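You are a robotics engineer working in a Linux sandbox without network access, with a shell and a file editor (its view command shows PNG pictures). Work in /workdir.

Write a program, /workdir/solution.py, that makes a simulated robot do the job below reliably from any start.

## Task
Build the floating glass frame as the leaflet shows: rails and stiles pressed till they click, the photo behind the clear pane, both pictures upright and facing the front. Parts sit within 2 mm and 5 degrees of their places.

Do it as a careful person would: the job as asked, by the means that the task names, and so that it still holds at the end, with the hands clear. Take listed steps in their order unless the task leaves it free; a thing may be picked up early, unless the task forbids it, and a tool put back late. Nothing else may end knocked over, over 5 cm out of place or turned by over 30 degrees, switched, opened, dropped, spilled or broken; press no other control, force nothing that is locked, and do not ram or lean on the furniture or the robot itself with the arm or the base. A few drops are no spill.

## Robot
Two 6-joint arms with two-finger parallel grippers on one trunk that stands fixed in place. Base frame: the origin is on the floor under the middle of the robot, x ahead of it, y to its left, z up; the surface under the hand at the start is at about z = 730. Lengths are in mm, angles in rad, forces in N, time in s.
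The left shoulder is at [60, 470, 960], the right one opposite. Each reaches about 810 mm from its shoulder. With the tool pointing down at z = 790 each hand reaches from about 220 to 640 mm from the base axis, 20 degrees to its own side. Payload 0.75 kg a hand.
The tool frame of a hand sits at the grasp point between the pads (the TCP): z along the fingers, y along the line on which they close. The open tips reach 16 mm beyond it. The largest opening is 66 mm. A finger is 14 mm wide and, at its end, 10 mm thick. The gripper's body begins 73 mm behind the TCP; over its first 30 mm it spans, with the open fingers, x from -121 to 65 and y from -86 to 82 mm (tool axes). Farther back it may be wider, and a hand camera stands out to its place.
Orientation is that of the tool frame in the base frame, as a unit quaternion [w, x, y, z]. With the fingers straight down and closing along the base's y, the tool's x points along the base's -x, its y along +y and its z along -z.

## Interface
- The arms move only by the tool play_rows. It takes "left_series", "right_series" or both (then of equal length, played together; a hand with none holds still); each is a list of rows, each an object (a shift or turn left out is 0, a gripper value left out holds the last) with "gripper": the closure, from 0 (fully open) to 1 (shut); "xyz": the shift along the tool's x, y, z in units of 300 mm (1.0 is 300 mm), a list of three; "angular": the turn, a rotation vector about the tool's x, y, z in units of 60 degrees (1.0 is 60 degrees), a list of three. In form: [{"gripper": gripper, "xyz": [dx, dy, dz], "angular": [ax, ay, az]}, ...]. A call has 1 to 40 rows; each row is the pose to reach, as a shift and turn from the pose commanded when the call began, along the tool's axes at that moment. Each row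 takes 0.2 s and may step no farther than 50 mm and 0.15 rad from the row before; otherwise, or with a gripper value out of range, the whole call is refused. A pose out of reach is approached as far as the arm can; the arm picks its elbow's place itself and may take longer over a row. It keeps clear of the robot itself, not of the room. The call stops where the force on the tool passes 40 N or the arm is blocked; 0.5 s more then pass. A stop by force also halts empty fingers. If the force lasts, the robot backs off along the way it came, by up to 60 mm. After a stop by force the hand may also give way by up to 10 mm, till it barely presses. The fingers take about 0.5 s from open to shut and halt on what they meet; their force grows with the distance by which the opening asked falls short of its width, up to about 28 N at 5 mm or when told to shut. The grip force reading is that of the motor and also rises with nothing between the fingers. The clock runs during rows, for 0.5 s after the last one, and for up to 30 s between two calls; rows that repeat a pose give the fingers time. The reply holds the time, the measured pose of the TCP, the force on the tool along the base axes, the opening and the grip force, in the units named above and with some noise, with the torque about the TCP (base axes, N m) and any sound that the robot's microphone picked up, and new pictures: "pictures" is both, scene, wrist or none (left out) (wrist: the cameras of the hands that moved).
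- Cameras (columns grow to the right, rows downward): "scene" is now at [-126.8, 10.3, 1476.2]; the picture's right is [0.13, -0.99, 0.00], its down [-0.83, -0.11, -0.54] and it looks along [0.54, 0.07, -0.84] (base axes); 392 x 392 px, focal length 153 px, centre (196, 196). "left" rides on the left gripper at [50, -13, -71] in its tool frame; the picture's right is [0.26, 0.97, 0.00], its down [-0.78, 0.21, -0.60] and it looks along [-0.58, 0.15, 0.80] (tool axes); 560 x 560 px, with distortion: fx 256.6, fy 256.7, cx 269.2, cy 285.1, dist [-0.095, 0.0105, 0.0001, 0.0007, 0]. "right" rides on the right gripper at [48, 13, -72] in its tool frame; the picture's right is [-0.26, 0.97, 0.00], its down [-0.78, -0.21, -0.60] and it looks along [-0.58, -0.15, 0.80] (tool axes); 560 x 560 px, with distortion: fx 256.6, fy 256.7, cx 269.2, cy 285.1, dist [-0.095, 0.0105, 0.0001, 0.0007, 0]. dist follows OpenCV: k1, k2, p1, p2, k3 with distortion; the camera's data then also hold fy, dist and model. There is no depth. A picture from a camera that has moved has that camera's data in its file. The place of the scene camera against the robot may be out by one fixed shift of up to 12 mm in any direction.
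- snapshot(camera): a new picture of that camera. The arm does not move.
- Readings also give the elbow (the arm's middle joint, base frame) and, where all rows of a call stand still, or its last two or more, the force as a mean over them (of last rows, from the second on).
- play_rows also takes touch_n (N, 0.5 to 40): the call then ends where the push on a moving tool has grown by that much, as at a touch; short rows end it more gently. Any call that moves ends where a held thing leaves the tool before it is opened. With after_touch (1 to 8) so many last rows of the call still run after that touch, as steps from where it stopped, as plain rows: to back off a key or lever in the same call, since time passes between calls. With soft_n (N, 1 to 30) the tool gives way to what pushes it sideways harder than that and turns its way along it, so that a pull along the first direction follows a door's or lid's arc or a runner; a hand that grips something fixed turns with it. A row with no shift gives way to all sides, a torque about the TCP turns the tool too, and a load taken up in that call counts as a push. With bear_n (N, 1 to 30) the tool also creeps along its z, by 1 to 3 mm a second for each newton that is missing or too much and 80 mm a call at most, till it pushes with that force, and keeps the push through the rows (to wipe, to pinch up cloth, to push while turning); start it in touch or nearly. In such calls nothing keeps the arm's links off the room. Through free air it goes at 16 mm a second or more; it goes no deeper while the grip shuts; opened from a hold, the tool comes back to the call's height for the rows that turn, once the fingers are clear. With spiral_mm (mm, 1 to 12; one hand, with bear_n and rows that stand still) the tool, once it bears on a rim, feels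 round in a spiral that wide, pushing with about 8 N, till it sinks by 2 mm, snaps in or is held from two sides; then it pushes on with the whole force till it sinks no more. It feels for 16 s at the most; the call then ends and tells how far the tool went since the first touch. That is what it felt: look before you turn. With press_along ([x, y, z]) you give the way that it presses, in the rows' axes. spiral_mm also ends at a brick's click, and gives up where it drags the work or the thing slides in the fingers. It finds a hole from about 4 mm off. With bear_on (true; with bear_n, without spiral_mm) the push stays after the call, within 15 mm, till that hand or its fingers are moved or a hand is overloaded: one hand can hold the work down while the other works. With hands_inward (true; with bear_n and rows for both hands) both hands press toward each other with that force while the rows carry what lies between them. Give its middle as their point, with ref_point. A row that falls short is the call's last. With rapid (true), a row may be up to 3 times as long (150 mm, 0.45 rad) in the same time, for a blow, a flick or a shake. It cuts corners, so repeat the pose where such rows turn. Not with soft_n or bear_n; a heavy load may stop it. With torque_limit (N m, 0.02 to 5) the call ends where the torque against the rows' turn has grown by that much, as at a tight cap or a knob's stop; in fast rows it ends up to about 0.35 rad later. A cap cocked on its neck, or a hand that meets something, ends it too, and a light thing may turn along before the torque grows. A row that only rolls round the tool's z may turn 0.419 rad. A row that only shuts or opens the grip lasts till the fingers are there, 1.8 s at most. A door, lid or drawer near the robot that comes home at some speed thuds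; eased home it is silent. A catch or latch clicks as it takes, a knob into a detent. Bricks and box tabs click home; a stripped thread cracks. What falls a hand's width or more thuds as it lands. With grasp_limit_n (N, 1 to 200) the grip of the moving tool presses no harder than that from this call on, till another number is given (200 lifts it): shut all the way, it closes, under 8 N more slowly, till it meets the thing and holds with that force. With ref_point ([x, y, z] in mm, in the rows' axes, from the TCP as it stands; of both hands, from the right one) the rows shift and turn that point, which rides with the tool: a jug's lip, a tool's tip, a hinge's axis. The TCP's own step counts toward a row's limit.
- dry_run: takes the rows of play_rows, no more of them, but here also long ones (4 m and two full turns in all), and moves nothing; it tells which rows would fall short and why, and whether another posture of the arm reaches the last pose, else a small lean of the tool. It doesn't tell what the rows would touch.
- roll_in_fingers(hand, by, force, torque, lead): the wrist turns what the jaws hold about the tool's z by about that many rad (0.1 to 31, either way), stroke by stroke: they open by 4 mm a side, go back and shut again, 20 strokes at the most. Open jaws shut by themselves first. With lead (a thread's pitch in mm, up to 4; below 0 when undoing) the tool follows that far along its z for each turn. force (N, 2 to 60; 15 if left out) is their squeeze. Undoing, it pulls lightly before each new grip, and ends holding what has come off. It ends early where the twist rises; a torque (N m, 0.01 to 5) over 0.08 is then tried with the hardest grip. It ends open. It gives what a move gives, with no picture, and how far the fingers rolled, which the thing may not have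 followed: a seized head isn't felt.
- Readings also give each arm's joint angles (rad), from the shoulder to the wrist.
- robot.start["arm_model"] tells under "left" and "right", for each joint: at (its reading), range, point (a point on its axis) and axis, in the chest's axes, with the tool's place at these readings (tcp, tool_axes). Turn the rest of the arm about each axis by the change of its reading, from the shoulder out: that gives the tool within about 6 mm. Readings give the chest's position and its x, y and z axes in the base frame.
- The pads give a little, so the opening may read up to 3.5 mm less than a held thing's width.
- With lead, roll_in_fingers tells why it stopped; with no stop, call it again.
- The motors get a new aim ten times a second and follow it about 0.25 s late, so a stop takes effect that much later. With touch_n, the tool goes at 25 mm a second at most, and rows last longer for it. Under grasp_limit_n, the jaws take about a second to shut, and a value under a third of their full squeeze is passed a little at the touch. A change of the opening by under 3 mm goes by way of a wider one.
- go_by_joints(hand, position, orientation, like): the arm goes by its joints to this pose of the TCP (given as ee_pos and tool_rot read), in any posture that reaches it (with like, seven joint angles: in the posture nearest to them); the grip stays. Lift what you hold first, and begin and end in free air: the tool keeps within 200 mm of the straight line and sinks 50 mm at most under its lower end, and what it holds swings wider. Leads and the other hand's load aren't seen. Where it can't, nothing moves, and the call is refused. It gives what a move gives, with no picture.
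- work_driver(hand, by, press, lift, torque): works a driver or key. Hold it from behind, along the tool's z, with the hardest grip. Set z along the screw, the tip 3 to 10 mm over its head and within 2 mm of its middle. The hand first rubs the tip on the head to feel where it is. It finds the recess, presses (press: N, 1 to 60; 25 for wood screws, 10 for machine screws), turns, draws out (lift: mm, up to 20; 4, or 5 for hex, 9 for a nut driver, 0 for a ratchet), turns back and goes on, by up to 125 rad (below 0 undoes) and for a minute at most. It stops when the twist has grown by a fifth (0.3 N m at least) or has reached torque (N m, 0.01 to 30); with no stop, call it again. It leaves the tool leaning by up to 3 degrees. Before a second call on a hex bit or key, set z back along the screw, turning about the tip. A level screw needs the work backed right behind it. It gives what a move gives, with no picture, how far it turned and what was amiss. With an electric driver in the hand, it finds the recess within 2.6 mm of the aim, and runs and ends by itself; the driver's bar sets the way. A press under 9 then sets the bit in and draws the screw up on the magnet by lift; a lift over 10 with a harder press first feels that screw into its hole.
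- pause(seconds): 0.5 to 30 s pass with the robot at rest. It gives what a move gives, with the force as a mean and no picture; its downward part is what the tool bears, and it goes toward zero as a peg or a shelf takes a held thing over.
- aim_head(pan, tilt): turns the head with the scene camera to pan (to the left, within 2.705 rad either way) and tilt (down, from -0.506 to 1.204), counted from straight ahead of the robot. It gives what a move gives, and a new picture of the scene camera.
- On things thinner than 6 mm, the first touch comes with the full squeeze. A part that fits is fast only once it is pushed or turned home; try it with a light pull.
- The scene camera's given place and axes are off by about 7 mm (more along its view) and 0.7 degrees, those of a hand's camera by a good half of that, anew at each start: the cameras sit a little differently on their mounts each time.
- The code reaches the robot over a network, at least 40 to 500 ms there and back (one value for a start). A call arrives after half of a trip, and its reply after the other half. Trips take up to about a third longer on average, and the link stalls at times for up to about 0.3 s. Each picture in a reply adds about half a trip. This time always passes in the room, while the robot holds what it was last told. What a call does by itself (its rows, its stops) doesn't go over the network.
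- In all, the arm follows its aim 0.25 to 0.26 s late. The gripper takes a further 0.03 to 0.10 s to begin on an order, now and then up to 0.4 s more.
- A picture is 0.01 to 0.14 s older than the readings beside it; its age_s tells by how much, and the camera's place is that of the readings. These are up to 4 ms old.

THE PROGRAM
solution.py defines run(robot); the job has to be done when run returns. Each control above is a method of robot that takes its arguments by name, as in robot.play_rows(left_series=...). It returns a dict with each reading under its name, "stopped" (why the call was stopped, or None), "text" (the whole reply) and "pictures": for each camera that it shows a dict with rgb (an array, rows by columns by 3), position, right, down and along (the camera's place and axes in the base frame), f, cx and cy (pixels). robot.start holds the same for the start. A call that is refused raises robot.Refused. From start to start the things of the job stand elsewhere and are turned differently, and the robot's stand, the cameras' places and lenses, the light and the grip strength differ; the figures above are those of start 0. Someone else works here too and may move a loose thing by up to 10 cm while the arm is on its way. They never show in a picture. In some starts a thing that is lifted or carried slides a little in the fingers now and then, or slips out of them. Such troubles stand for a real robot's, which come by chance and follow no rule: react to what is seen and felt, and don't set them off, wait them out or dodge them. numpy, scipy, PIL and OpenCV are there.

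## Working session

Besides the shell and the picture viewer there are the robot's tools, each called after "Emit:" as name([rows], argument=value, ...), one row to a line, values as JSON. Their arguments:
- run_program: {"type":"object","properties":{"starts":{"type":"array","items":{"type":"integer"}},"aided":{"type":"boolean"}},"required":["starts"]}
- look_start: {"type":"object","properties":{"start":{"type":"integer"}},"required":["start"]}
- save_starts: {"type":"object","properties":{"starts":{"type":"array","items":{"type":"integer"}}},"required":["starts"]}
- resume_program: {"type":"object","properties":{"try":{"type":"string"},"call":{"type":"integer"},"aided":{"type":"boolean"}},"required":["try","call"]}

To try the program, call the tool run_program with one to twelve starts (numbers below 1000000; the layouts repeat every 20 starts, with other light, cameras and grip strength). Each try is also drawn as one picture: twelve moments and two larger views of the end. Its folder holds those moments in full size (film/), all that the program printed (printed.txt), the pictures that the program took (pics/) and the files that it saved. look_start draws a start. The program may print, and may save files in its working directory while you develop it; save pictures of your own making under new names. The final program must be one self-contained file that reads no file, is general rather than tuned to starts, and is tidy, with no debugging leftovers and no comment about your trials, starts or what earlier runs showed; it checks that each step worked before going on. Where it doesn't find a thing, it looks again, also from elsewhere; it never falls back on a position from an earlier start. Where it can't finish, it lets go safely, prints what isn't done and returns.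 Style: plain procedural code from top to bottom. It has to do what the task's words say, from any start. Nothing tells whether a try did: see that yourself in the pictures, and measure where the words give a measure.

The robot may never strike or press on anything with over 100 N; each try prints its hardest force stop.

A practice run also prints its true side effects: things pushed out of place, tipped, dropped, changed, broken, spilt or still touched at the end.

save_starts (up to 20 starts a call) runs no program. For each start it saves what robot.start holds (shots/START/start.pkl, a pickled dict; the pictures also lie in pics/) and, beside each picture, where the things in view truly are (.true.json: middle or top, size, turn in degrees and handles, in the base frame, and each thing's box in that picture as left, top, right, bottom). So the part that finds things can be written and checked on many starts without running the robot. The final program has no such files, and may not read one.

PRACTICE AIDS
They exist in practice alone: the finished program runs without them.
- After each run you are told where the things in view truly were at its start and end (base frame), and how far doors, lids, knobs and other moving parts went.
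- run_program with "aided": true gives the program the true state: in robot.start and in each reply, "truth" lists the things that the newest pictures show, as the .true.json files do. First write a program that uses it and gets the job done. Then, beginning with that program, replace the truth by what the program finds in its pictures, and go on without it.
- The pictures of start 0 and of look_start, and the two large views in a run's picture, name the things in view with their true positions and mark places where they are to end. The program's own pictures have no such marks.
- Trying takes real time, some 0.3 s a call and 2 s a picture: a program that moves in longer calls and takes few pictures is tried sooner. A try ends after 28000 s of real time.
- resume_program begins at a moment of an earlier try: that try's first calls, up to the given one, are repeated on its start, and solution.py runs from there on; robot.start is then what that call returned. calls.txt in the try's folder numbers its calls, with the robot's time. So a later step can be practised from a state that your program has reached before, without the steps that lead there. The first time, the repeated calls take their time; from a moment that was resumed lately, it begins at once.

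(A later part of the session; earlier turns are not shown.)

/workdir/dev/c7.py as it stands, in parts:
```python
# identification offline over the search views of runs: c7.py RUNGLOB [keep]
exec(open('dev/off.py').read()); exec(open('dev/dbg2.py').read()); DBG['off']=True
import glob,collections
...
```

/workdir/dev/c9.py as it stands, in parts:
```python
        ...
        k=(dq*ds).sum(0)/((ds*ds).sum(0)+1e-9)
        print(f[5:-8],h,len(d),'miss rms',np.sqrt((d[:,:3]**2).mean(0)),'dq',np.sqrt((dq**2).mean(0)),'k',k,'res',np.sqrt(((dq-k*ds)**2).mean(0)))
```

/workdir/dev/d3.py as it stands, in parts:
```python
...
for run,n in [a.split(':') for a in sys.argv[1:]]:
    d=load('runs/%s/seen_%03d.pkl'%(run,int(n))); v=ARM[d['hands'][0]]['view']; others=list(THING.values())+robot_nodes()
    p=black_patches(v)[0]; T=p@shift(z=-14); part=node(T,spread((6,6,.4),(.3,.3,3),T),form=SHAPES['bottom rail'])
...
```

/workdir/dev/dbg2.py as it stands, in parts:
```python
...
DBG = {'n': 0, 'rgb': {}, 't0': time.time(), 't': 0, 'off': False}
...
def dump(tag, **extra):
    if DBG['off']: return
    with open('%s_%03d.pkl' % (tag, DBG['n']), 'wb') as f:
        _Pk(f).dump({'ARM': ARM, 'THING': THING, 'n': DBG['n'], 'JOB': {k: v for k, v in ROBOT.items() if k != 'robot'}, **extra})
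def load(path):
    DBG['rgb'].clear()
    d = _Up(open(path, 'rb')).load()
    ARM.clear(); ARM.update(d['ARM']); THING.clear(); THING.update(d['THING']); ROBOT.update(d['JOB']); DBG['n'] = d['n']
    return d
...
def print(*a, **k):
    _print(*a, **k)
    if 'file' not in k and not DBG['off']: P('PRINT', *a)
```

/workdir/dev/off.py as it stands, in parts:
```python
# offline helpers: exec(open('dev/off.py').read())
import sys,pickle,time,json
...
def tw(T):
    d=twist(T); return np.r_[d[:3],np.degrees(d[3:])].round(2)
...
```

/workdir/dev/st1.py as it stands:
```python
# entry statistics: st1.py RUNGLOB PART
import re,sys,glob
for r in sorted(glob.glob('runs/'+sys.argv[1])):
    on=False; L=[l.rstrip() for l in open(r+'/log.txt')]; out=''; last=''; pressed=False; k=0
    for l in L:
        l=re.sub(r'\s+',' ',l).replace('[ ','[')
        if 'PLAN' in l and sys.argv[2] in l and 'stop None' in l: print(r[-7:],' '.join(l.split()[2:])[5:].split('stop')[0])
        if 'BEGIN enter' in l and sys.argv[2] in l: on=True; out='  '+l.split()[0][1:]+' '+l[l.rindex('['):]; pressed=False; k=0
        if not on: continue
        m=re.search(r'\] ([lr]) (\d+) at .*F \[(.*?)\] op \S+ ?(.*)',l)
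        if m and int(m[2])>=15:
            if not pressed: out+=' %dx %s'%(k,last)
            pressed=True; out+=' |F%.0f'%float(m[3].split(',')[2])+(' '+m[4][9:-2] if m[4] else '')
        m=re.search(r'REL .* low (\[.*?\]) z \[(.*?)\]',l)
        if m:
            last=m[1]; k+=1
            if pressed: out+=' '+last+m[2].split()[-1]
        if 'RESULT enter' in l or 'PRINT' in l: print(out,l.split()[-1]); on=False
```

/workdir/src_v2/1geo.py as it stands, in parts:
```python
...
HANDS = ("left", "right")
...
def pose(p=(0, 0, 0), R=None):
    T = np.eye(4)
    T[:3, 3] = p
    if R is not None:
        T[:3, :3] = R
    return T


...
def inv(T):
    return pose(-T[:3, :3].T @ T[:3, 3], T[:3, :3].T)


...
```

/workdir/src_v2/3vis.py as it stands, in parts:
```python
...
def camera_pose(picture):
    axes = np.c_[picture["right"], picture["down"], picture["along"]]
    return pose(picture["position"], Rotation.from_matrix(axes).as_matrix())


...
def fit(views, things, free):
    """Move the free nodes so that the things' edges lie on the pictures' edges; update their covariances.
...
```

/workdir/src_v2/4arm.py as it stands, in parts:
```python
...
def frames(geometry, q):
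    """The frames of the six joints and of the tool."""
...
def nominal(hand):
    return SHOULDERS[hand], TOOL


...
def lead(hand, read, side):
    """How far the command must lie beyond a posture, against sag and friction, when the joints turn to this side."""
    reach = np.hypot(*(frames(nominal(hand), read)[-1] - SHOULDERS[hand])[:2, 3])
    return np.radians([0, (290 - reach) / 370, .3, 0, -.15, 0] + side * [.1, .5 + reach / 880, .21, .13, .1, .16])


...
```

```bash
cd /workdir && sed -n 125,131p runs/021_start34/calls.txt | cut -c1-400; cat > dev/e3.py <<'E'
exec(open('dev/off.py').read()); exec(open('dev/dbg2.py').read()); DBG['off']=True
import glob,re
class U(pickle.Unpickler):
    def persistent_load(s,p): return None
rows=[]
for r in sorted(glob.glob('runs/021_*')):
    L=[re.sub(r'\s+',' ',l).replace('[ ','[') for l in open(r+'/log.txt')]
    for i,l in enumerate(L):
        m=re.match(r'\[(\d+) .*miss \[(.*?)\] \[(.*?)\] dq \[(.*?)\] side \[(.*?)\]',l)
        if not m: continue
        n=int(m[1]); mm=re.search(r'\] ([lr]) (\d+) at',L[i-1])
        if not mm or int(mm[2])>5 or not os.path.exists('%s/seen_%03d.pkl'%(r,n-1)) or not os.path.exists('%s/look_%03d.pkl'%(r,n+2)): continue
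        h={'l':'left','r':'right'}[mm[1]]
        a=U(open('%s/seen_%03d.pkl'%(r,n-1),'rb')).load()['ARM'][h]; b=U(open('%s/look_%03d.pkl'%(r,n+2),'rb')).load()['ARM'][h]
        f=lambda s: np.array(s.split(),float)
        rows.append(dict(run=r,n=n,h=h,q=a['read'],moved=np.degrees(b['read']-a['read']),dq=f(m[4]),miss=f(m[2]),s0=a['side'],s1=b['side'],strain=np.degrees(a['command']-a['read']-lead(h,a['read'],.4*a['side']))))
pickle.dump(rows,open('/tmp/moves.pkl','wb')); print(len(rows))
g=lambda k: np.array([r[k] for r in rows])
ok=np.abs(g('strain')).max(1)<.15; print(ok.sum(),'miss rms',np.sqrt((g('miss')[ok]**2).mean(0)))
want=g('moved')-g('dq')
for j in range(6):
    for lab,sel in (('same',g('s0')[:,j]==g('s1')[:,j]),('rev',g('s0')[:,j]!=g('s1')[:,j])):
        sel=sel&ok; s=g('s1')[sel,j]; y=g('dq')[sel,j]*s; w=want[sel,j]*s
        A=np.c_[np.ones(len(w)),w,s]; c=np.linalg.lstsq(A,y,rcond=None)[0]
        print(j,lab,sel.sum(),'want rms %.2f'%np.sqrt((w**2).mean()),'miss mean %.2f rms %.2f'%(y.mean(),np.sqrt((y**2).mean())),'fit',c,'res %.2f'%(y-A@c).std())
E
python dev/e3.py
```

```text
125 368.2 s play_rows
126 368.6 s snapshot
127 369.3 s snapshot
128 371.6 s play_rows
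129 372.1 s snapshot
130 372.8 s snapshot
131 374.9 s play_rows
309
25 miss rms [0.82 0.72 1.02]
0 same 16 want rms 0.89 miss mean 0.06 rms 0.09 fit [0.03 0.05 0.02] res 0.06
0 rev 9 want rms 2.02 miss mean -0.07 rms 0.08 fit [-0.03 -0.02 -0.01] res 0.03
1 same 15 want rms 3.38 miss mean 0.12 rms 0.18 fit [ 0.11  0.01 -0.03] res 0.13
1 rev 10 want rms 3.08 miss mean -0.11 rms 0.18 fit [-0.08 -0.01 -0.01] res 0.15
2 same 10 want rms 1.50 miss mean 0.05 rms 0.30 fit [ 0.13 -0.08 -0.04] res 0.28
2 rev 15 want rms 1.59 miss mean -0.00 rms 0.27 fit [-0.11  0.04 -0.12] res 0.25
3 same 17 want rms 4.13 miss mean 0.08 rms 0.26 fit [0.02 0.03 0.02] res 0.23
3 rev 8 want rms 0.99 miss mean 0.02 rms 0.18 fit [ 0.09 -0.11  0.02] res 0.15
4 same 17 want rms 2.83 miss mean -0.01 rms 0.15 fit [ 0.08 -0.03  0.07] res 0.11
4 rev 8 want rms 2.44 miss mean -0.01 rms 0.16 fit [ 0.08 -0.06  0.02] res 0.10
5 same 10 want rms 4.40 miss mean -0.07 rms 0.33 fit [-0.1   0.04 -0.09] res 0.25
5 rev 15 want rms 1.21 miss mean 0.15 rms 0.28 fit [ 0.19 -0.05 -0.01] res 0.23
```

```bash
cd /workdir && cat > dev/e4.py <<'E'
import pickle,numpy as np
np.set_printoptions(precision=2,suppress=True,linewidth=200)
rows=pickle.load(open('/tmp/moves.pkl','rb')); g=lambda k: np.array([r[k] for r in rows])
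print('strain rms',np.sqrt((g('strain')**2).mean(0)),'median abs',np.median(np.abs(g('strain')),0), 'mean*side',(g('strain')*g('s0')).mean(0))
print('miss rms',np.sqrt((g('miss')**2).mean(0)),np.median(np.abs(g('miss')),0))
want=g('moved')-g('dq')
for j in range(6):
    for lab,sel in (('same',g('s0')[:,j]==g('s1')[:,j]),('rev ',g('s0')[:,j]!=g('s1')[:,j])):
        sel=sel&(np.abs(g('strain')).max(1)<1.5)
        s=g('s1')[sel,j]; y=g('dq')[sel,j]*s; w=want[sel,j]*s; st=g('strain')[sel,j]*s
        A=np.c_[np.ones(len(w)),w,s,st]; c=np.linalg.lstsq(A,y,rcond=None)[0]
        print(j,lab,sel.sum(),'want med %.2f'%np.median(w),'miss mean %.2f rms %.2f'%(y.mean(),np.sqrt((y**2).mean())),'fit(1,want,side,strain)',c,'res %.2f'%(y-A@c).std())
for r in rows[100:130]: print(r['run'][-2:],r['n'],r['h'][0],'want',(r['moved']-r['dq'])[:3],'dq',r['dq'][:3],'strain',r['strain'][:3],r['s0'][:3],r['s1'][:3],'q',r['q'][1:3])
E
python dev/e4.py
```

```text
strain rms [0.11 0.33 0.63 0.14 0.31 0.22] median abs [0.09 0.18 0.32 0.07 0.17 0.13] mean*side [0.02 0.05 0.17 0.01 0.07 0.03]
miss rms [0.88 0.84 2.51] [0.58 0.58 1.41]
0 same 197 want med 0.06 miss mean 0.02 rms 0.08 fit(1,want,side,strain) [ 0.03 -0.03  0.01 -0.1 ] res 0.07
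0 rev  108 want med 0.19 miss mean -0.04 rms 0.09 fit(1,want,side,strain) [-0.02 -0.03 -0.02  0.01] res 0.08
1 same 204 want med 0.37 miss mean 0.08 rms 0.20 fit(1,want,side,strain) [ 0.09 -0.01 -0.03  0.04] res 0.18
1 rev  101 want med 0.45 miss mean -0.12 rms 0.28 fit(1,want,side,strain) [-0.1  -0.02 -0.06  0.11] res 0.24
2 same 184 want med 0.34 miss mean 0.12 rms 0.36 fit(1,want,side,strain) [ 0.13  0.01  0.01 -0.05] res 0.34
2 rev  121 want med 0.52 miss mean 0.02 rms 0.44 fit(1,want,side,strain) [-0.    0.03 -0.03 -0.18] res 0.43
3 same 190 want med 0.25 miss mean 0.06 rms 0.24 fit(1,want,side,strain) [ 0.05  0.02 -0.   -0.28] res 0.23
3 rev  115 want med 0.42 miss mean 0.08 rms 0.25 fit(1,want,side,strain) [ 0.11 -0.04 -0.03 -0.34] res 0.24
4 same 203 want med 0.34 miss mean 0.05 rms 0.26 fit(1,want,side,strain) [ 0.11 -0.02  0.01 -0.22] res 0.25
4 rev  102 want med 0.41 miss mean 0.08 rms 0.28 fit(1,want,side,strain) [ 0.08  0.    0.02 -0.1 ] res 0.26
5 same 173 want med 0.31 miss mean 0.05 rms 0.30 fit(1,want,side,strain) [ 0.04  0.04 -0.   -0.25] res 0.28
5 rev  132 want med 0.54 miss mean 0.15 rms 0.35 fit(1,want,side,strain) [ 0.14  0.03 -0.01 -0.3 ] res 0.31
23 433 r want [-0.03  0.15 -0.12] dq [ 0.03 -0.16 -0.17] strain [-0.04 -0.31  0.78] [-1. -1.  1.] [-1. -1.  1.] q [0.71 1.11]
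24 13 l want [-3.33  4.19 -0.44] dq [ 0.12  0.53 -0.19] strain [-0.05 -0.32  0.39] [1. 1. 1.] [-1.  1. -1.] q [0.53 1.98]
24 29 l want [-2.84  5.89 -1.78] dq [ 0.08 -0.03  0.13] strain [-0.11 -0.18  0.16] [-1.  1.  1.] [-1.  1. -1.] q [0.4  2.13]
24 42 l want [-0.06 -0.5   1.16] dq [ 0.05 -0.14 -0.44] strain [-0.11 -0.36  0.59] [-1. -1.  1.] [-1. -1.  1.] q [1.02 0.89]
24 45 l want [-0.03  0.11  0.51] dq [ 0.01 -0.59  1.17] strain [-0.14 -0.34  0.58] [-1. -1.  1.] [-1. -1.  1.] q [1.01 0.9 ]
24 59 l want [0.16 0.68 0.38] dq [-0.03 -0.33  0.24] strain [-0.08 -0.3   0.57] [-1. -1.  1.] [1. 1. 1.] q [1.  0.9]
24 100 l want [-0.24  0.41  0.21] dq [-0.06 -0.09 -0.31] strain [-0.1  -0.38  0.71] [-1. -1.  1.] [-1.  1.  1.] q [0.97 0.97]
24 103 l want [0.05 0.22 0.03] dq [-0.06 -0.2   0.5 ] strain [-0.08 -0.23  0.42] [-1.  1.  1.] [-1. -1.  1.] q [0.97 0.96]
24 106 l want [ 0.14  0.18 -0.54] dq [-0.08 -0.22  0.4 ] strain [-0.08 -0.38  0.68] [-1. -1.  1.] [-1. -1.  1.] q [0.97 0.97]
24 117 l want [-0.24 -3.42  7.48] dq [ 0.11 -0.39  0.41] strain [-0.11 -0.38  0.69] [-1. -1. -1.] [-1. -1.  1.] q [1.05 0.81]
24 120 l want [-0.13  0.88 -0.47] dq [ 0.05 -0.24  0.59] strain [-0.09 -0.3   0.47] [-1. -1.  1.] [-1.  1.  1.] q [0.98 0.95]
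24 165 l want [-2.9   5.66 -1.99] dq [ 0.12  0.31 -0.02] strain [-0.16 -0.25  0.34] [ 1.  1. -1.] [-1.  1. -1.] q [0.41 2.11]
24 179 l want [-0.35 -0.05 -0.35] dq [-0.08  0.03  0.26] strain [-0.11 -0.33  0.6 ] [-1. -1.  1.] [-1. -1.  1.] q [1.01 0.9 ]
24 193 l want [-0.03  0.58  0.3 ] dq [-0.08 -0.61  0.52] strain [-0.13 -0.35  0.62] [-1. -1.  1.] [-1.  1.  1.] q [1.01 0.89]
24 230 r want [-0.37  5.6  -5.22] dq [-0.05  0.24  0.12] strain [-0.13 -0.28  0.61] [ 1.  1. -1.] [-1.  1. -1.] q [0.69 1.53]
24 251 l want [0.82 0.9  4.12] dq [-0.05  0.11 -0.1 ] strain [-0.12 -0.4   0.89] [-1.  1. -1.] [1. 1. 1.] q [1.05 0.76]
24 277 l want [ 0.06  0.79 -0.44] dq [0.01 0.17 0.1 ] strain [ 0.01 -0.12 -0.11] [ 1. -1.  1.] [ 1.  1. -1.] q [0.78 1.63]
24 280 l want [-0.01 -0.11 -0.18] dq [ 0.01  0.05 -0.1 ] strain [-0.01 -0.09 -0.14] [ 1.  1. -1.] [ 1. -1. -1.] q [0.79 1.62]
24 283 l want [-0.01  0.11  0.1 ] dq [ 0.02 -0.15 -0.16] strain [ 0.02 -0.19 -0.05] [ 1. -1. -1.] [ 1. -1.  1.] q [0.79 1.62]
24 300 l want [-0.17  0.55 -0.33] dq [-0.04 -0.33  0.19] strain [ 0.   -0.05 -0.15] [-1.  1. -1.] [-1.  1. -1.] q [0.84 1.57]
24 303 l want [-0.03  0.33 -0.32] dq [-0.06 -0.15  0.17] strain [-0.01 -0.11 -0.1 ] [-1.  1. -1.] [-1.  1. -1.] q [0.84 1.56]
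24 322 r want [-0.99  5.73 -3.09] dq [ 0.07  0.05 -0.28] strain [-0.17 -0.29  0.65] [-1.  1. -1.] [-1.  1. -1.] q [0.6  1.71]
24 350 r want [ 0.42  0.83 -0.01] dq [ 0.09 -0.23  0.17] strain [ 0.05 -0.1   0.14] [1. 1. 1.] [1. 1. 1.] q [1.01 1.15]
24 386 l want [-3.88  2.52 -0.74] dq [ 0.11 -0.2   0.49] strain [-0.01 -0.36  0.47] [1. 1. 1.] [-1.  1. -1.] q [0.64 1.49]
24 402 l want [ 0.21 -0.02  0.5 ] dq [-0.01 -0.02 -0.14] strain [-0.11 -0.46  0.59] [ 1. -1.  1.] [ 1. -1.  1.] q [0.7  0.87]
24 405 l want [0.02 0.07 0.  ] dq [-0.01 -0.07 -0.09] strain [-0.1  -0.42  0.5 ] [ 1. -1.  1.] [-1. -1.  1.] q [0.69 0.88]
24 408 l want [0.03 0.08 0.08] dq [-0.02 -0.15 -0.  ] strain [-0.09 -0.45  0.59] [-1. -1.  1.] [-1. -1.  1.] q [0.7  0.87]
24 411 l want [0.02 0.09 0.12] dq [-0.02 -0.11 -0.09] strain [-0.1  -0.4   0.54] [-1. -1.  1.] [-1. -1.  1.] q [0.69 0.88]
24 442 l want [-3.08  0.55  1.92] dq [ 0.06  0.2  -0.4 ] strain [ 0.02 -0.01 -0.06] [1. 1. 1.] [-1.  1.  1.] q [0.91 0.98]
24 455 l want [-1.27 -0.9   2.31] dq [-0.01 -0.1   0.84] strain [ 0.1  -0.    0.01] [-1.  1.  1.] [-1. -1.  1.] q [0.71 0.79]
```

```bash
cd /workdir && ls runs; find runs -name 'log*.pkl' | xargs ls -la; cat dev/lib0.py | head -70; cat runs/021_start34/pics/$(ls runs/021_start34/pics | grep json | sed -n 20p)
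```

```text
002_start1
003_start0
004_start0
005_start0
006_start0
007_start0
007_start2
007_start4
007_start8
008_start0
008_start8
009_start3
009_start8
010_start3
010_start8
011_start0
011_start10
012_start10
012_start8
013_start10
013_start3
013_start8
014_start3
015_start10
016_start8
017_start1
017_start10
017_start14
017_start3
017_start8
018_start14
018_start3
018_start8
019_start0
020_start21
020_start23
020_start24
020_start26
020_start28
020_start30
020_start31
020_start34
021_start21
021_start23
021_start24
021_start26
021_start28
021_start30
021_start31
021_start34
-rw-r--r-- 1 agent agent 13702597 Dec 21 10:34 runs/003_start0/log.pkl
-rw-r--r-- 1 agent agent 29246977 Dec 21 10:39 runs/004_start0/log.pkl
-rw-r--r-- 1 agent agent 37752581 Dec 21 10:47 runs/005_start0/log.pkl
import numpy as np, cv2, pickle, time
from scipy.spatial.transform import Rotation as Rot
np.set_printoptions(precision=2, suppress=True, linewidth=200)
S = {}
def qR(q): return Rot.from_quat([q[1], q[2], q[3], q[0]]).as_matrix()
def rv(v): return Rot.from_rotvec(v).as_matrix()
def vr(R): return Rot.from_matrix(R).as_rotvec()
def Rx(d): return rv([np.radians(d), 0, 0])
def Ry(d): return rv([0, np.radians(d), 0])
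def Rz(d): return rv([0, 0, np.radians(d)])
def rz(a): c,s=np.cos(a),np.sin(a); return np.array([[c,-s,0],[s,c,0],[0,0,1.]])
def ry(a): c,s=np.cos(a),np.sin(a); return np.array([[c,0,s],[0,1.,0],[-s,0,c]])
DOWN = np.diag([-1., 1, -1])
def ori(az, tilt, roll=0): return Rz(az) @ Ry(-tilt) @ DOWN @ Rz(roll)
SH={'left':np.array([60,470,960.]),'right':np.array([60,-470,960.])}
SG={'left':-1,'right':1}
L1=np.hypot(300,60); A1=np.arctan2(60,300); L2=300.; L3=199.8
LO=np.array([-3.054,-1.815,0,0.035,-3.054,-1.833,-3.054]); HI=np.array([3.054,1.222,0,3.107,3.054,2.199,3.054])
def fk(h,q):
    s=SG[h]
    R=rz(s*q[0])@ry(q[1]); p=SH[h]+R@[60,0,300]
    R=R@ry(q[3]); p=p+R@[0,0,L2]
    R=R@rz(s*q[4])@ry(q[5])@rz(s*q[6])
    return p+R@[0,0,L3],R
def ik_all(h,p,R):
    s=SG[h]; w=np.array(p,float)-L3*R[:,2]-SH[h]; d=np.linalg.norm(w)
    if d>L1+L2-1: return [],d
    hd=np.arctan2(w[1],w[0]); el=np.arctan2(np.hypot(w[0],w[1]),w[2])
    a=np.arccos((L1**2+d*d-L2**2)/(2*L1*d)); b=np.arccos((L2**2+d*d-L1**2)/(2*L2*d))
    q1=el-a-A1; q3=el+b-q1
    M=(rz(hd)@ry(el+b)).T@R; out=[]
    for sg in (1,-1):
        q5=sg*np.arccos(np.clip(M[2,2],-1,1)); q4=np.arctan2(sg*M[1,2],sg*M[0,2]); q6=np.arctan2(sg*M[2,1],-sg*M[2,0])
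        q=np.array([s*hd,q1,0,q3,s*q4,q5,s*q6])
        if (q>=LO).all() and (q<=HI).all(): out.append(q)
    return out,d
def meas(h, r=None):
    r = r or S['r']
    return np.array(r[h + '_ee_pos']), qR(r[h + '_tool_rot'])
def init(robot):
    S['robot'] = robot; S['r'] = robot.start; S['log'] = []
    for h in ('left', 'right'): S[h] = meas(h)
def rows_to(h, p, R, n=None, step=40., astep=0.13, grip=None, hold=0):
    p0, R0 = S[h]
    d = R0.T @ (np.array(p, float) - p0); w = Rot.from_matrix(R0.T @ R).as_rotvec()
    n = n or max(1, int(np.ceil(max(np.linalg.norm(d) / step, np.linalg.norm(w) / astep))))
    rows = []
    for i in list(range(1, n + 1)) + [n] * hold:
        row = {'xyz': list(d * i / n / 300), 'angular': list(w * i / n / (np.pi / 3))}
        if grip is not None: row['gripper'] = grip
        rows.append(row)
    return rows
def move(h, p, R, pictures=None, hold=1, grip=None, step=40., tag='', n=None, **kw):
    p=np.array(p,float)
    qs,d=ik_all(h,p,R)
    if not qs: print('UNREACHABLE',h,p,d); return None
    if pictures: kw['pictures'] = pictures
    r = S['robot'].play_rows(**{h + '_series': rows_to(h, p, R, n=n, grip=grip, hold=hold, step=step)}, **kw)
    S['r'] = r; S[h] = (p, R)
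    pm, Rm = meas(h)
    print(len(S['log']),tag,h, 'cmd', p, 'err', pm - p, np.degrees(vr(Rm @ R.T)), 'F', r[h + '_contact_force'], 'op',r[h+'_opening'], 'stop', r['stopped'])
    extra=[l for l in r['text'].split('\n') if not l.startswith(('left_','right_','chest','head','t:')) and 'joints allow' not in l]
    if extra: print('    ',extra)
    if r['stopped'] or 'out of reach' in r['text']: S[h]=(pm,Rm)
    r=dict(r); r['tag']=tag; r['cmd']=(h,p,R); S['log'].append(r)
    return r
def snap(c,tag=''):
    r=dict(S['robot'].snapshot(camera=c)); r['tag']=tag; 
    for k,v in S['r'].items(): r.setdefault(k,v)
    S['log'].append(r); return r
{"position": [263.1, 57.3, 957.1], "right": [0.5988, 0.7972, 0.0769], "down": [0.1225, -0.1861, 0.9749], "along": [0.7914, -0.5743, -0.2091], "f": 256.6, "cx": 269.2, "cy": 285.1, "fy": 256.7, "dist": [-0.095, 0.0105, 0.0001, 0.0007, 0], "model": "radial", "age_s": 0.108}
```

```bash
cd /workdir && cat > dev/e5.py <<'E'
exec(open('dev/off.py').read())
for run in ('004_start0','005_start0'):
  log=pickle.load(open('runs/%s/log.pkl'%run,'rb')); print(run,len(log),[k for k in log[0] if 'right' not in k])
  if isinstance(log,dict): log=log['log']
  for h in HANDS:
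    D=[];M=[];sg=-1 if h=='left' else 1
    for r in log:
        w,x,y,z=r[h+'_tool_rot']; T=pose(r[h+'_ee_pos'],Rotation.from_quat([x,y,z,w]).as_matrix())
        j=np.array(r[h+'_joint angles']); q=np.array([sg*j[0],j[1],j[3],sg*j[4],j[5],sg*j[6]])
        F=frames(nominal(h),q)[-1]; D.append(tw(inv(F)@T))
        if h in r.get('pictures',{}) and 'cmd' in r: C=camera_pose(r['pictures'][h]); M.append((inv(T)@C,inv(F)@C))
    D=np.array(D); print(h,'pose vs joints mean',D.mean(0),'sd',D.std(0),len(D))
    for k in (0,1):
        if M: d=np.array([tw(m[k]@inv(M[0][k])) for m in M]); print('   mount vs',('pose','joints')[k],'mean',d.mean(0),'sd',d.std(0),len(d))
print(log[3]['text'])
E
python dev/e5.py
```

```text
004_start0 35 ['stopped', 'text', 't', 'left_ee_pos', 'left_tool_rot', 'left_contact_force', 'left_torque', 'left_opening', 'left_gripper_force', 'left_joint angles', 'left_elbow', 'chest position', 'chest axes', 'head pan, tilt', 'pictures', 'tag', 'cmd']
left pose vs joints mean [ 0.26  0.09 -0.24  0.02 -0.05 -0.05] sd [0.31 0.31 0.28 0.07 0.07 0.06] 35
   mount vs pose mean [-0.12  0.42  0.1   0.13  0.03  0.05] sd [0.27 0.35 0.4  0.06 0.05 0.05] 18
   mount vs joints mean [0.05 0.75 0.2  0.03 0.06 0.06] sd [0.38 0.47 0.48 0.06 0.06 0.05] 18
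right pose vs joints mean [ 0.27 -0.07 -0.2   0.01 -0.03  0.1 ] sd [0.3  0.33 0.27 0.06 0.06 0.06] 35
   mount vs pose mean [-0.07  0.37 -0.12  0.02  0.08 -0.06] sd [0.34 0.65 0.31 0.03 0.07 0.05] 10
   mount vs joints mean [-0.08  0.57 -0.29  0.02  0.01 -0.07] sd [0.33 0.85 0.4  0.04 0.07 0.06] 10
005_start0 52 ['stopped', 'text', 't', 'left_ee_pos', 'left_tool_rot', 'left_contact_force', 'left_torque', 'left_opening', 'left_gripper_force', 'left_joint angles', 'left_elbow', 'chest position', 'chest axes', 'head pan, tilt', 'pictures', 'tag', 'cmd']
left pose vs joints mean [ 0.1  -0.06 -0.32 -0.   -0.06 -0.05] sd [0.33 0.32 0.41 0.06 0.08 0.07] 52
   mount vs pose mean [ 0.11 -0.08 -0.67 -0.04  0.04  0.06] sd [0.2  0.16 0.29 0.04 0.05 0.04] 30
   mount vs joints mean [ 0.01 -0.08 -0.66 -0.01 -0.02  0.05] sd [0.37 0.33 0.57 0.03 0.07 0.05] 30
right pose vs joints mean [ 0.31 -0.06  0.01  0.02 -0.03  0.04] sd [0.35 0.28 0.35 0.04 0.06 0.06] 52
   mount vs pose mean [ 0.02 -0.14 -0.19  0.01 -0.03  0.  ] sd [0.03 0.07 0.09 0.   0.02 0.  ] 5
   mount vs joints mean [-0.22 -0.01 -0.4   0.02 -0.09  0.  ] sd [0.14 0.02 0.24 0.01 0.04 0.  ] 5
t: 8.4
left_ee_pos: [331.9, 99.0, 907.4]
left_tool_rot: [0.006, 0.501, 0.866, -0.005]
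left_contact_force: [0.1, 0.4, 1.1]
left_mean force: [-0.48, 0.29, 1.16]
left_torque: [0.01, -0.02, 0.04]
left_opening: 46.1
left_gripper_force: 0.1
left_joint angles: [0.937, 0.415, 0.0, 1.508, 0.003, 1.204, -0.113]
left_elbow: [161.1, 328.3, 1212.3]
right_ee_pos: [301.8, -328.0, 998.1]
right_tool_rot: [0.081, 0.001, 0.997, -0.001]
right_contact_force: [3.6, 2.7, 0.5]
right_mean force: [3.14, 1.74, 0.2]
right_torque: [0.0, 0.03, -0.01]
right_opening: 66.1
right_gripper_force: 0.0
right_joint angles: [0.597, -0.325, 0.0, 2.124, -0.098, 1.21, 0.627]
right_elbow: [25.9, -491.9, 1264.1]
left joints allow a turn about the tool's z of: [2.793, -3.142]
chest position: [0.1, 0.0, 960.1]
chest axes: [[1.0, 0.0, 0.0], [0.0, 1.0, 0.0], [0.0, 0.0, 1.0]]
head pan, tilt: [0.127, 0.997]
```

```bash
cd /workdir && cat > dev/e6.py <<'E'
exec(open('dev/off.py').read())
rows=pickle.load(open('/tmp/moves.pkl','rb'))
import collections
D=collections.defaultdict(list)
for r in rows:
    A=frames(nominal(r['h']),r['q']+np.radians(r['strain']))[-1]; B=frames(nominal(r['h']),r['q'])[-1]
    D[r['run'][-2:],r['h']].append(tw(inv(A)@B))
for k,v in D.items(): v=np.array(v); print(k,len(v),'median',np.median(v,0),'mad',1.48*np.median(np.abs(v-np.median(v,0)),0))
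for s in (0,1,4):
    st=pickle.load(open('shots/%d/start.pkl'%s,'rb'))
    for h in HANDS:
        w,x,y,z=st[h+'_tool_rot']; T=pose(st[h+'_ee_pos'],Rotation.from_quat([x,y,z,w]).as_matrix()); m=st['arm_model'][h]
        print(s,h,tw(inv(T)@camera_pose(st['pictures'][h])),tw(inv(T)@pose(np.add(m['tcp'],st['chest position']),np.array(m['tool_axes']).T)))
E
python dev/e6.py
```

```text
('21', 'left') 50 median [-0.08  1.36  0.07  0.08 -0.02 -0.01] mad [0.23 0.21 0.32 0.07 0.06 0.04]
('21', 'right') 20 median [ 0.72 -1.03  0.15  0.08 -0.07  0.03] mad [0.45 0.35 0.29 0.07 0.06 0.06]
('23', 'left') 16 median [-0.32  0.42  0.38  0.08  0.14 -0.03] mad [0.55 0.35 0.38 0.12 0.07 0.07]
('23', 'right') 15 median [ 1.73 -0.09  0.81  0.06  0.06  0.  ] mad [0.98 0.92 0.7  0.12 0.04 0.04]
('24', 'left') 47 median [ 0.68  0.89  0.12  0.11  0.04 -0.01] mad [0.58 1.07 0.24 0.06 0.06 0.04]
('24', 'right') 21 median [ 0.99 -0.99  1.53  0.    0.03 -0.03] mad [0.16 0.15 0.25 0.04 0.04 0.06]
('26', 'left') 7 median [ 0.47  0.4   0.22 -0.05  0.02 -0.07] mad [0.64 0.43 0.19 0.09 0.1  0.06]
('26', 'right') 9 median [-0.16  0.08  0.17 -0.06  0.03 -0.15] mad [0.12 0.24 0.21 0.04 0.03 0.06]
('28', 'left') 7 median [ 0.92 -0.55  0.15  0.01 -0.01 -0.07] mad [0.03 0.25 0.21 0.03 0.01 0.07]
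('28', 'right') 1 median [ 0.22  0.11 -0.18 -0.01 -0.03  0.05] mad [0. 0. 0. 0. 0. 0.]
('30', 'left') 30 median [ 0.08  1.08  0.28 -0.01 -0.01 -0.08] mad [0.16 0.2  0.16 0.07 0.04 0.05]
('30', 'right') 32 median [-0.2  -1.19  0.41  0.02  0.    0.03] mad [0.28 0.59 0.22 0.06 0.04 0.07]
('31', 'left') 20 median [ 0.49 -0.6  -0.26  0.1  -0.07 -0.04] mad [1.17 0.55 0.28 0.13 0.07 0.07]
('31', 'right') 18 median [-0.74  0.3  -0.41 -0.06  0.02 -0.04] mad [0.2  0.21 0.36 0.07 0.07 0.09]
('34', 'left') 1 median [-1.63  0.28 -0.13  0.01  0.07  0.03] mad [0. 0. 0. 0. 0. 0.]
('34', 'right') 15 median [ 0.25 -0.2   1.21  0.21  0.1   0.04] mad [0.24 0.18 0.18 0.07 0.07 0.03]
0 left [ 50.4  -12.6  -70.23 -31.11 -24.02  72.4 ] [-0.1  -0.2   0.1  -0.    0.07  0.02]
0 right [ 48.86  12.21 -72.81 -25.77 -33.49 100.79] [ 0.    0.3  -0.2  -0.03 -0.05  0.05]
1 left [ 49.11 -12.94 -71.22 -31.23 -23.97  72.5 ] [-0.1  -0.   -0.   -0.07 -0.04 -0.02]
1 right [ 47.76  11.86 -72.99 -25.61 -33.42 100.84] [ 0.    0.    0.    0.07  0.03 -0.02]
4 left [ 48.66 -12.25 -71.84 -31.26 -23.97  72.36] [-0.3   0.   -0.01 -0.   -0.05 -0.05]
4 right [ 48.91  12.12 -72.61 -25.72 -33.35 100.8 ] [-0.   -0.1   0.1   0.03 -0.01  0.02]
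```

```bash
cd /workdir && cat > dev/e6.py <<'E'
exec(open('dev/off.py').read())
rows=pickle.load(open('/tmp/moves.pkl','rb'))
import collections
D=collections.defaultdict(list)
for r in rows:
    A=frames(nominal(r['h']),r['q']+np.radians(r['strain']))[-1]; B=frames(nominal(r['h']),r['q'])[-1]
    D[r['run'][-2:],r['h']].append((A,B,r))
R0=np.diag([-1.,1,-1])
for k,v in D.items():
    if len(v)<10: continue
    y=np.concatenate([B[:3,3]-A[:3,3] for A,B,r in v]); out=[]
    for M in (np.vstack([np.eye(3)-A[:3,:3]@R0.T for A,B,r in v]),np.vstack([np.eye(3) for A,B,r in v]),np.vstack([np.c_[np.eye(3),A[:3,:3]] for A,B,r in v])):
        c=np.linalg.lstsq(M,y,rcond=None)[0]; out+= [c,'res %.2f'%(y-M@c).std()]
    print(k,len(v),'rms %.2f'%np.sqrt((y**2).mean()),*out)
for A,B,r in D['24','left'][::2]: print(r['n'],A[:3,3].round(),A[:3,2],A[:3,0],B[:3,3]-A[:3,3],r['s0'][:3])
E
python dev/e6.py
```

```text
('21', 'left') 50 rms 0.94 [-0.14 -1.2  -1.3 ] res 0.38 [-1.4  -0.02 -0.36] res 0.43 [-0.34 -0.85 -1.07  0.05  1.11 -1.13] res 0.34
('21', 'right') 20 rms 0.81 [1.02 0.01 0.56] res 0.19 [ 1.17 -0.42 -0.37] res 0.31 [ 1.22 -0.    0.28  0.86  0.11  0.21] res 0.18
('23', 'left') 16 rms 0.64 [-0.21 -0.78 -0.73] res 0.35 [ 0.04 -0.62 -0.29] res 0.50 [-0.23 -0.86 -0.88 -0.18  0.69 -0.64] res 0.33
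('23', 'right') 15 rms 1.16 [1.19 0.45 0.53] res 0.16 [1.26 0.73 0.1 ] res 0.79 [ 1.07  0.38  0.54  1.24 -0.4   0.7 ] res 0.15
('24', 'left') 47 rms 0.73 [ 0.75 -0.55 -0.87] res 0.20 [ 0.72  0.17 -0.46] res 0.54 [ 0.78 -0.61 -0.95  0.74  0.51 -0.89] res 0.19
('24', 'right') 21 rms 1.24 [0.33 1.3  0.43] res 0.15 [-0.62  1.76  0.41] res 0.57 [ 0.43  1.2   0.49  0.28 -1.4   0.53] res 0.14
('30', 'left') 30 rms 0.66 [ 0.13 -0.88 -0.89] res 0.27 [ 0.75 -0.2  -0.18] res 0.48 [ 0.25 -0.61 -0.68 -0.01  0.86 -0.65] res 0.26
('30', 'right') 32 rms 0.77 [0.57 0.74 0.47] res 0.18 [ 0.97  0.44 -0.12] res 0.46 [ 0.6   0.67  0.41  0.48 -0.78  0.43] res 0.16
('31', 'left') 20 rms 0.75 [ 0.48  0.64 -0.75] res 0.21 [ 0.47  0.64 -0.16] res 0.59 [ 0.48  0.63 -0.73  0.49 -0.64 -0.77] res 0.21
('31', 'right') 18 rms 0.70 [-0.87  0.16  0.31] res 0.24 [-0.6   0.28  0.35] res 0.55 [-0.94  0.28  0.28 -0.89  0.    0.36] res 0.20
('34', 'right') 15 rms 0.80 [ 1.14 -0.22  0.4 ] res 0.19 [ 1.04 -0.23 -0.72] res 0.30 [ 1.81 -0.26 -0.44  0.73  0.11 -0.57] res 0.16
13 [467. 352. 798.] [ 0.14 -0.64 -0.75] [-0.21  0.73 -0.66] [ 1.09  0.37 -1.  ] [1. 1. 1.]
42 [554.  66. 795.] [ 0.07 -0.49 -0.87] [ 0.02  0.87 -0.49] [ 1.37  0.58 -0.79] [-1. -1.  1.]
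59 [551.  57. 802.] [ 0.08 -0.51 -0.85] [ 0.02  0.86 -0.51] [ 1.21  0.44 -0.34] [-1. -1.  1.]
103 [547.  70. 795.] [ 0.09 -0.46 -0.88] [ 0.01  0.89 -0.46] [ 1.08  0.44 -0.36] [-1.  1.  1.]
117 [549.  59. 799.] [ 0.03 -0.48 -0.88] [-0.01  0.88 -0.48] [ 1.45  0.59 -0.48] [-1. -1. -1.]
165 [399. 259. 798.] [ 0.04 -0.51 -0.86] [-0.12  0.85 -0.51] [ 1.35  0.65 -0.64] [ 1.  1. -1.]
193 [546.  50. 803.] [ 0.08 -0.5  -0.86] [ 0.03  0.87 -0.5 ] [ 1.09  0.52 -0.5 ] [-1. -1.  1.]
277 [540. 120. 837.] [ 0.93 -0.01 -0.37] [-0.36 -0.19 -0.91] [-0.35 -0.1  -1.18] [ 1. -1.  1.]
283 [542. 119. 834.] [ 0.93 -0.02 -0.36] [-0.35 -0.2  -0.91] [-0.42 -0.2  -1.78] [ 1. -1. -1.]
303 [542. 116. 833.] [ 0.95  0.04 -0.31] [-0.31  0.12 -0.94] [-0.15 -0.3  -1.13] [-1.  1. -1.]
402 [ 553.   88. 1079.] [-0.03 -0.92 -0.38] [-0.01  0.38 -0.92] [ 1.19  0.55 -1.59] [ 1. -1.  1.]
408 [ 553.   90. 1077.] [-0.03 -0.92 -0.38] [-0.01  0.38 -0.92] [ 1.4   0.37 -1.33] [-1. -1.  1.]
442 [616. 388. 908.] [ 0.03 -0.89 -0.46] [-0.01 -0.46  0.89] [ 0.33 -0.22 -0.29] [1. 1. 1.]
458 [ 544.   75. 1073.] [-0.04 -0.89 -0.45] [ 0.01 -0.45  0.89] [ 0.19 -0.08  0.34] [-1. -1.  1.]
472 [ 546.   67. 1078.] [-0.05 -0.86 -0.5 ] [-0.   -0.5   0.86] [ 0.29 -0.21  0.21] [-1.  1. -1.]
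478 [ 543.   66. 1076.] [-0.05 -0.86 -0.5 ] [-0.01 -0.5   0.87] [0.45 0.09 0.04] [-1. -1.  1.]
513 [ 550.   71. 1080.] [-0.06 -0.88 -0.47] [-0.   -0.47  0.88] [ 0.43 -0.06  0.05] [ 1.  1. -1.]
519 [ 543.   75. 1071.] [-0.05 -0.89 -0.45] [-0.   -0.45  0.89] [ 0.44 -0.04  0.12] [ 1. -1.  1.]
525 [ 544.   75. 1074.] [-0.06 -0.89 -0.45] [-0.02 -0.45  0.89] [ 0.39 -0.31  0.24] [1. 1. 1.]
572 [ 546.   70. 1080.] [-0.06 -0.89 -0.46] [-0.01 -0.46  0.89] [-0.14 -0.44  0.95] [-1. -1. -1.]
578 [ 544.   75. 1074.] [-0.05 -0.91 -0.41] [-0.   -0.41  0.91] [0.3  0.09 0.05] [ 1. -1.  1.]
645 [412. -50. 788.] [ 0.11 -0.63 -0.77] [-0.18  0.75 -0.64] [ 0.77  0.54 -0.8 ] [1. 1. 1.]
663 [551.  64. 951.] [-0.06 -0.65 -0.75] [ 0.01  0.76 -0.66] [ 1.6   0.74 -0.81] [-1. -1.  1.]
669 [552.  63. 953.] [-0.05 -0.66 -0.75] [ 0.01  0.75 -0.66] [ 1.27  0.49 -0.42] [-1. -1.  1.]
```

```bash
cd /workdir
W=170 ./lr 021_start21 452 500 | cut -c1-170; echo ....; W=170 ./lr 021_start21 569 595;  W=170 ./lr 021_start21 668 707
```

```text
 R low [-2.9 0.2 89.] z [89. 89.3 89.3] rot [-0.1 -0.3 -0.3] seat [-0.5 0. 0.1] plinth [509.3 -9.5]
[454] l 9 F [1.1, -2.6, 2.1]  R low [-3.2 0.3 66.3] z [66.3 66.5 66.5] rot [-0.1 -0.2 0.] seat [-0.4 0. 0.2] plinth [509.4 -9.3]
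[457] l 9 F [1.3, -0.9, 1.2]  R low [-3.1 0.5 42.2] z [42.2 42.4 42.4] rot [0.1 -0.1 0.] seat [-0.3 -0.2 0.1] plinth [509.5 -9.2]
[460] l 9 F [1.5, -1.5, 1.0]  R low [-3.2 0.9 20.4] z [20.4 20.4 20.4] rot [0. -0.1 -0.] seat [-0.5 -0.6 0.1] plinth [509.6 -9.3]
[463] l 9 F [2.4, -0.5, 1.0]  R low [-3.9 0.5 1.6] z [1.6 1.9 1.9] rot [-0.2 -0. 0.3] seat [-0.2 -0.6 0.2] plinth [509.7 -9.2]
[466] l 6 F [-4.7, 0.7, 0.6]  RESULT push_home photo pane False
[467] l 3 F [1.3, -0.9, -1.6] [468] l 33 F [4.0, -3.2, 1.5]  R low [-0.1 -0.7 162.2] z [162.3 163.2 163.3] rot [-0.5 -1.1 -0.3] seat [-0.2 -0.6 0.2] plinth [509.7 -9.2]
[470] BEGIN enter photo pane [1 -1]
[471] l 9 F [-3.0, 2.1, -1.2]  R low [-3.7 4.7 164.6] z [164.6 176.4 176.4] rot [6.5 -0.1 0.4] seat [-0.2 -0.6 0.2] plinth [509.7 -9.2]
[474] l 5 F [-1.3, 1.6, -0.6]  R low [-7.7 3.5 146.8] z [146.9 161. 161.] rot [7.8 0.8 -1.] seat [-0.2 -0.6 0.2] plinth [509.7 -9.2]
[477] l 4 F [0.2, -0.8, -3.8]  R low [0.6 2. 145.6] z [145.6 158.7 158.7] rot [7.2 -0.4 0.5] seat [-0.3 0. 0.2] plinth [509.7 -9.2]
[480] l 4 F [5.0, -4.2, -1.6]  R low [-4.4 2.6 139.4] z [139.4 153.7 153.7] rot [7.8 0.9 0.2] seat [-0.3 0.1 0.1] plinth [509.7 -9.2]
[483] l 5 F [3.3, -4.1, -1.1]  R low [-3.9 3.1 153.2] z [153.2 166.2 166.2] rot [7.1 0.3 0.2] seat [-0.3 0.1 0.1] plinth [509.7 -9.2]
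[486] l 5 F [10.2, -8.6, 2.2] [487] l 19 F [2.3, -2.7, -1.9]  R low [-2.8 0.2 141.3] z [141.4 144.8 144.8] rot [1.9 -0.8 -0.4] seat [-0.3 0.3 0.] plinth [509.7 -9.2]
[490] l 20 F [10.3, -6.8, 1.7]  R low [-4. -0.9 143.3] z [143.4 146.7 146.7] rot [1.8 -0.9 -0.5] seat [-0.3 0.4 0.] plinth [509.7 -9.2]
[493] l 20 F [9.3, -7.5, 2.1]  R low [-8.2 -2.9 142.9] z [142.9 145.7 145.7] rot [1.5 -0.1 -0.2] seat [-0.3 0.2 -0.] plinth [509.7 -9.2]
 RESULT enter photo pane False
[496] l 3 F [9.2, -6.4, 0.9] [497] l 4 F [2.9, -3.4, -0.1]  R low [-6.7 -1.4 156.9] z [157. 159. 159.1] rot [1.1 -1.3 -0.6] seat [-0.3 0.2 -0.] plinth [509.7 -9.2]
[499] BEGIN enter photo pane [1 1]
[500] l 9 F [2.2, -2.4, -1.1] 
....
 R low [-3. -0.8 153.8] z [153.8 156.7 156.7] rot [-1.6 -0.3 0.1] seat [-0.6 0.7 0.2] plinth [507.7 -7.]
[570] l 5 F [8.3, -5.8, 1.6] [571] l 19 F [7.6, -6.3, 1.7]  R low [-0.1 0.5 132.9] z [132.9 133.7 133.7] rot [-0.4 0.2 0.2] seat [-0.6 0.5 0.2] plinth [506.5 -6.]
 RESULT enter clear pane True
[573] BEGIN push_home clear pane [1 1]
[574] l 9 F [8.2, -8.1, 0.9]  R low [0.1 0.9 119.9] z [120. 120.6 120.6] rot [0.4 -0.6 0.2] seat [-0.7 0.7 0.2] plinth [506.4 -6.]
[577] l 9 F [2.5, -2.3, 2.1]  R low [0.1 0.6 90.3] z [90.3 91.4 91.4] rot [0.6 -0.4 0.1] seat [-0.7 0.8 0.2] plinth [506.5 -6.]
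[580] l 9 F [0.1, -0.3, 1.7]  R low [-1.3 -1.6 63.9] z [63.9 64.4 64.4] rot [-0.3 0.2 0.] seat [-0.9 0.6 0.2] plinth [506.5 -6.]
[583] l 9 F [2.8, -3.6, 2.5]  R low [-0.3 -0.2 39.2] z [39.2 39.5 39.5] rot [-0.1 -0.4 0.5] seat [-0.9 0.7 0.2] plinth [506.6 -5.8]
[586] l 9 F [-0.7, 0.3, 6.5]  R low [2.1 -1.6 18.8] z [18.8 19.8 19.8] rot [-0.5 -0.8 -0.1] seat [-0.8 0.6 0.3] plinth [506.8 -5.8]
[589] l 9 F [-3.8, 4.9, 7.2]  R low [1. -0.6 19.8] z [19.8 19.8 19.8] rot [0. -0.3 -0.1] seat [-0.8 0.4 0.2] plinth [506.8 -5.9]
 RESULT push_home clear pane False
[592] l 3 F [-0.2, 2.5, 4.0] [593] l 30 F [-5.8, 3.5, -4.1]  R low [-1.9 -1. 149.] z [149. 150.6 150.6] rot [-0.9 0.2 1.1] seat [-0.5 0.7 0.2] plinth [506.8 -5.9]
[595] BEGIN enter clear pane [1 -1]
 R low [-0.2 0.7 134.1] z [134.2 135.2 135.3] rot [0.6 -1. -0.1] seat [-0.5 0.8 0.2] plinth [502.6 -6.4]
 RESULT enter clear pane True
[669] BEGIN push_home clear pane [1 -1]
[670] l 9 F [7.0, -6.7, -0.6]  R low [-0.1 0.6 129.8] z [129.8 129.8 129.8] rot [-0. -0.6 -0.1] seat [-0.5 0.9 0.2] plinth [502.6 -6.4]
[673] l 9 F [0.4, -0.5, 2.8]  R low [-0.3 0.7 111.4] z [111.4 112. 112.] rot [0.3 0. 0.1] seat [-0.5 0.7 0.3] plinth [502.6 -6.3]
[676] l 9 F [3.0, -3.1, 2.5]  R low [-0.5 -0.1 88.4] z [88.4 88.4 88.4] rot [0. 0. 0.3] seat [-0.4 1. 0.3] plinth [502.6 -6.2]
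[679] l 9 F [-1.1, -1.0, 2.3]  R low [-0.6 -1.1 70.7] z [70.7 70.7 70.7] rot [0. -0.1 0.2] seat [-0.6 0.8 0.3] plinth [502.8 -6.3]
[682] l 9 F [1.3, -2.4, 3.9]  R low [-0.9 -0.7 53.] z [53.1 54.4 54.4] rot [-0.7 -0.5 0.8] seat [-0.6 0.8 0.3] plinth [502.9 -6.2]
[685] l 9 F [0.7, -0.9, 2.8]  R low [-1.8 0.3 35.9] z [35.9 37.7 37.7] rot [1. 0.6 -0.1] seat [-0.7 0.7 0.4] plinth [503. -6.2]
[688] l 9 F [1.3, -3.2, 6.2]  R low [1.5 -0.1 24.8] z [24.8 25.8 25.9] rot [-0.6 -0.3 -0.6] seat [-0.7 0.7 0.4] plinth [502.6 -6.2]
[691] l 9 F [5.0, -2.6, 9.2]  R low [0.7 -0.4 18.4] z [18.5 19.7 19.7] rot [-0.7 -0.5 0.1] seat [-0.6 0.7 0.4] plinth [503.3 -5.7]
[694] l 9 F [-0.8, -0.2, 4.4] ['heard: pop']  R low [-0.2 1.8 19.8] z [19.8 20.6 20.6] rot [0.5 -0.1 -0.2] seat [-0.7 0.6 0.4] plinth [503.2 -5.7]
 RESULT push_home clear pane False
[697] l 3 F [7.6, -6.3, 1.8] [698] l 30 F [-6.6, 5.2, -3.6]  R low [1.8 0.8 160.7] z [160.8 164. 164.2] rot [-1.8 -2.3 0.8] seat [-0.6 0.9 0.3] plinth [503.2 -5.7]
[700] PRINT the clear pane does not go into its seat; trying again
[701] l 3 F [3.3, -2.6, 1.0] [702] r 3 F [-0.5, -1.0, -0.4] [702] CHECKPOINT held clear pane
[702] BEGIN carry_over clear pane
[703] r 26 F [3.6, 0.6, 2.0] [704] l 4 F [-3.2, 1.9, -2.0] [705] r 20 F [-3.2, -0.4, -1.2]  R low [3.5 0.5 162.8] z [162.8 164.2 164.2] rot [0.8 -0.8 0.1] seat [-0.4 0.9 
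 RESULT carry_over clear pane [array([1, 1]), array([1, -1])]
[707] BEGIN enter clear pane [1 1]
```

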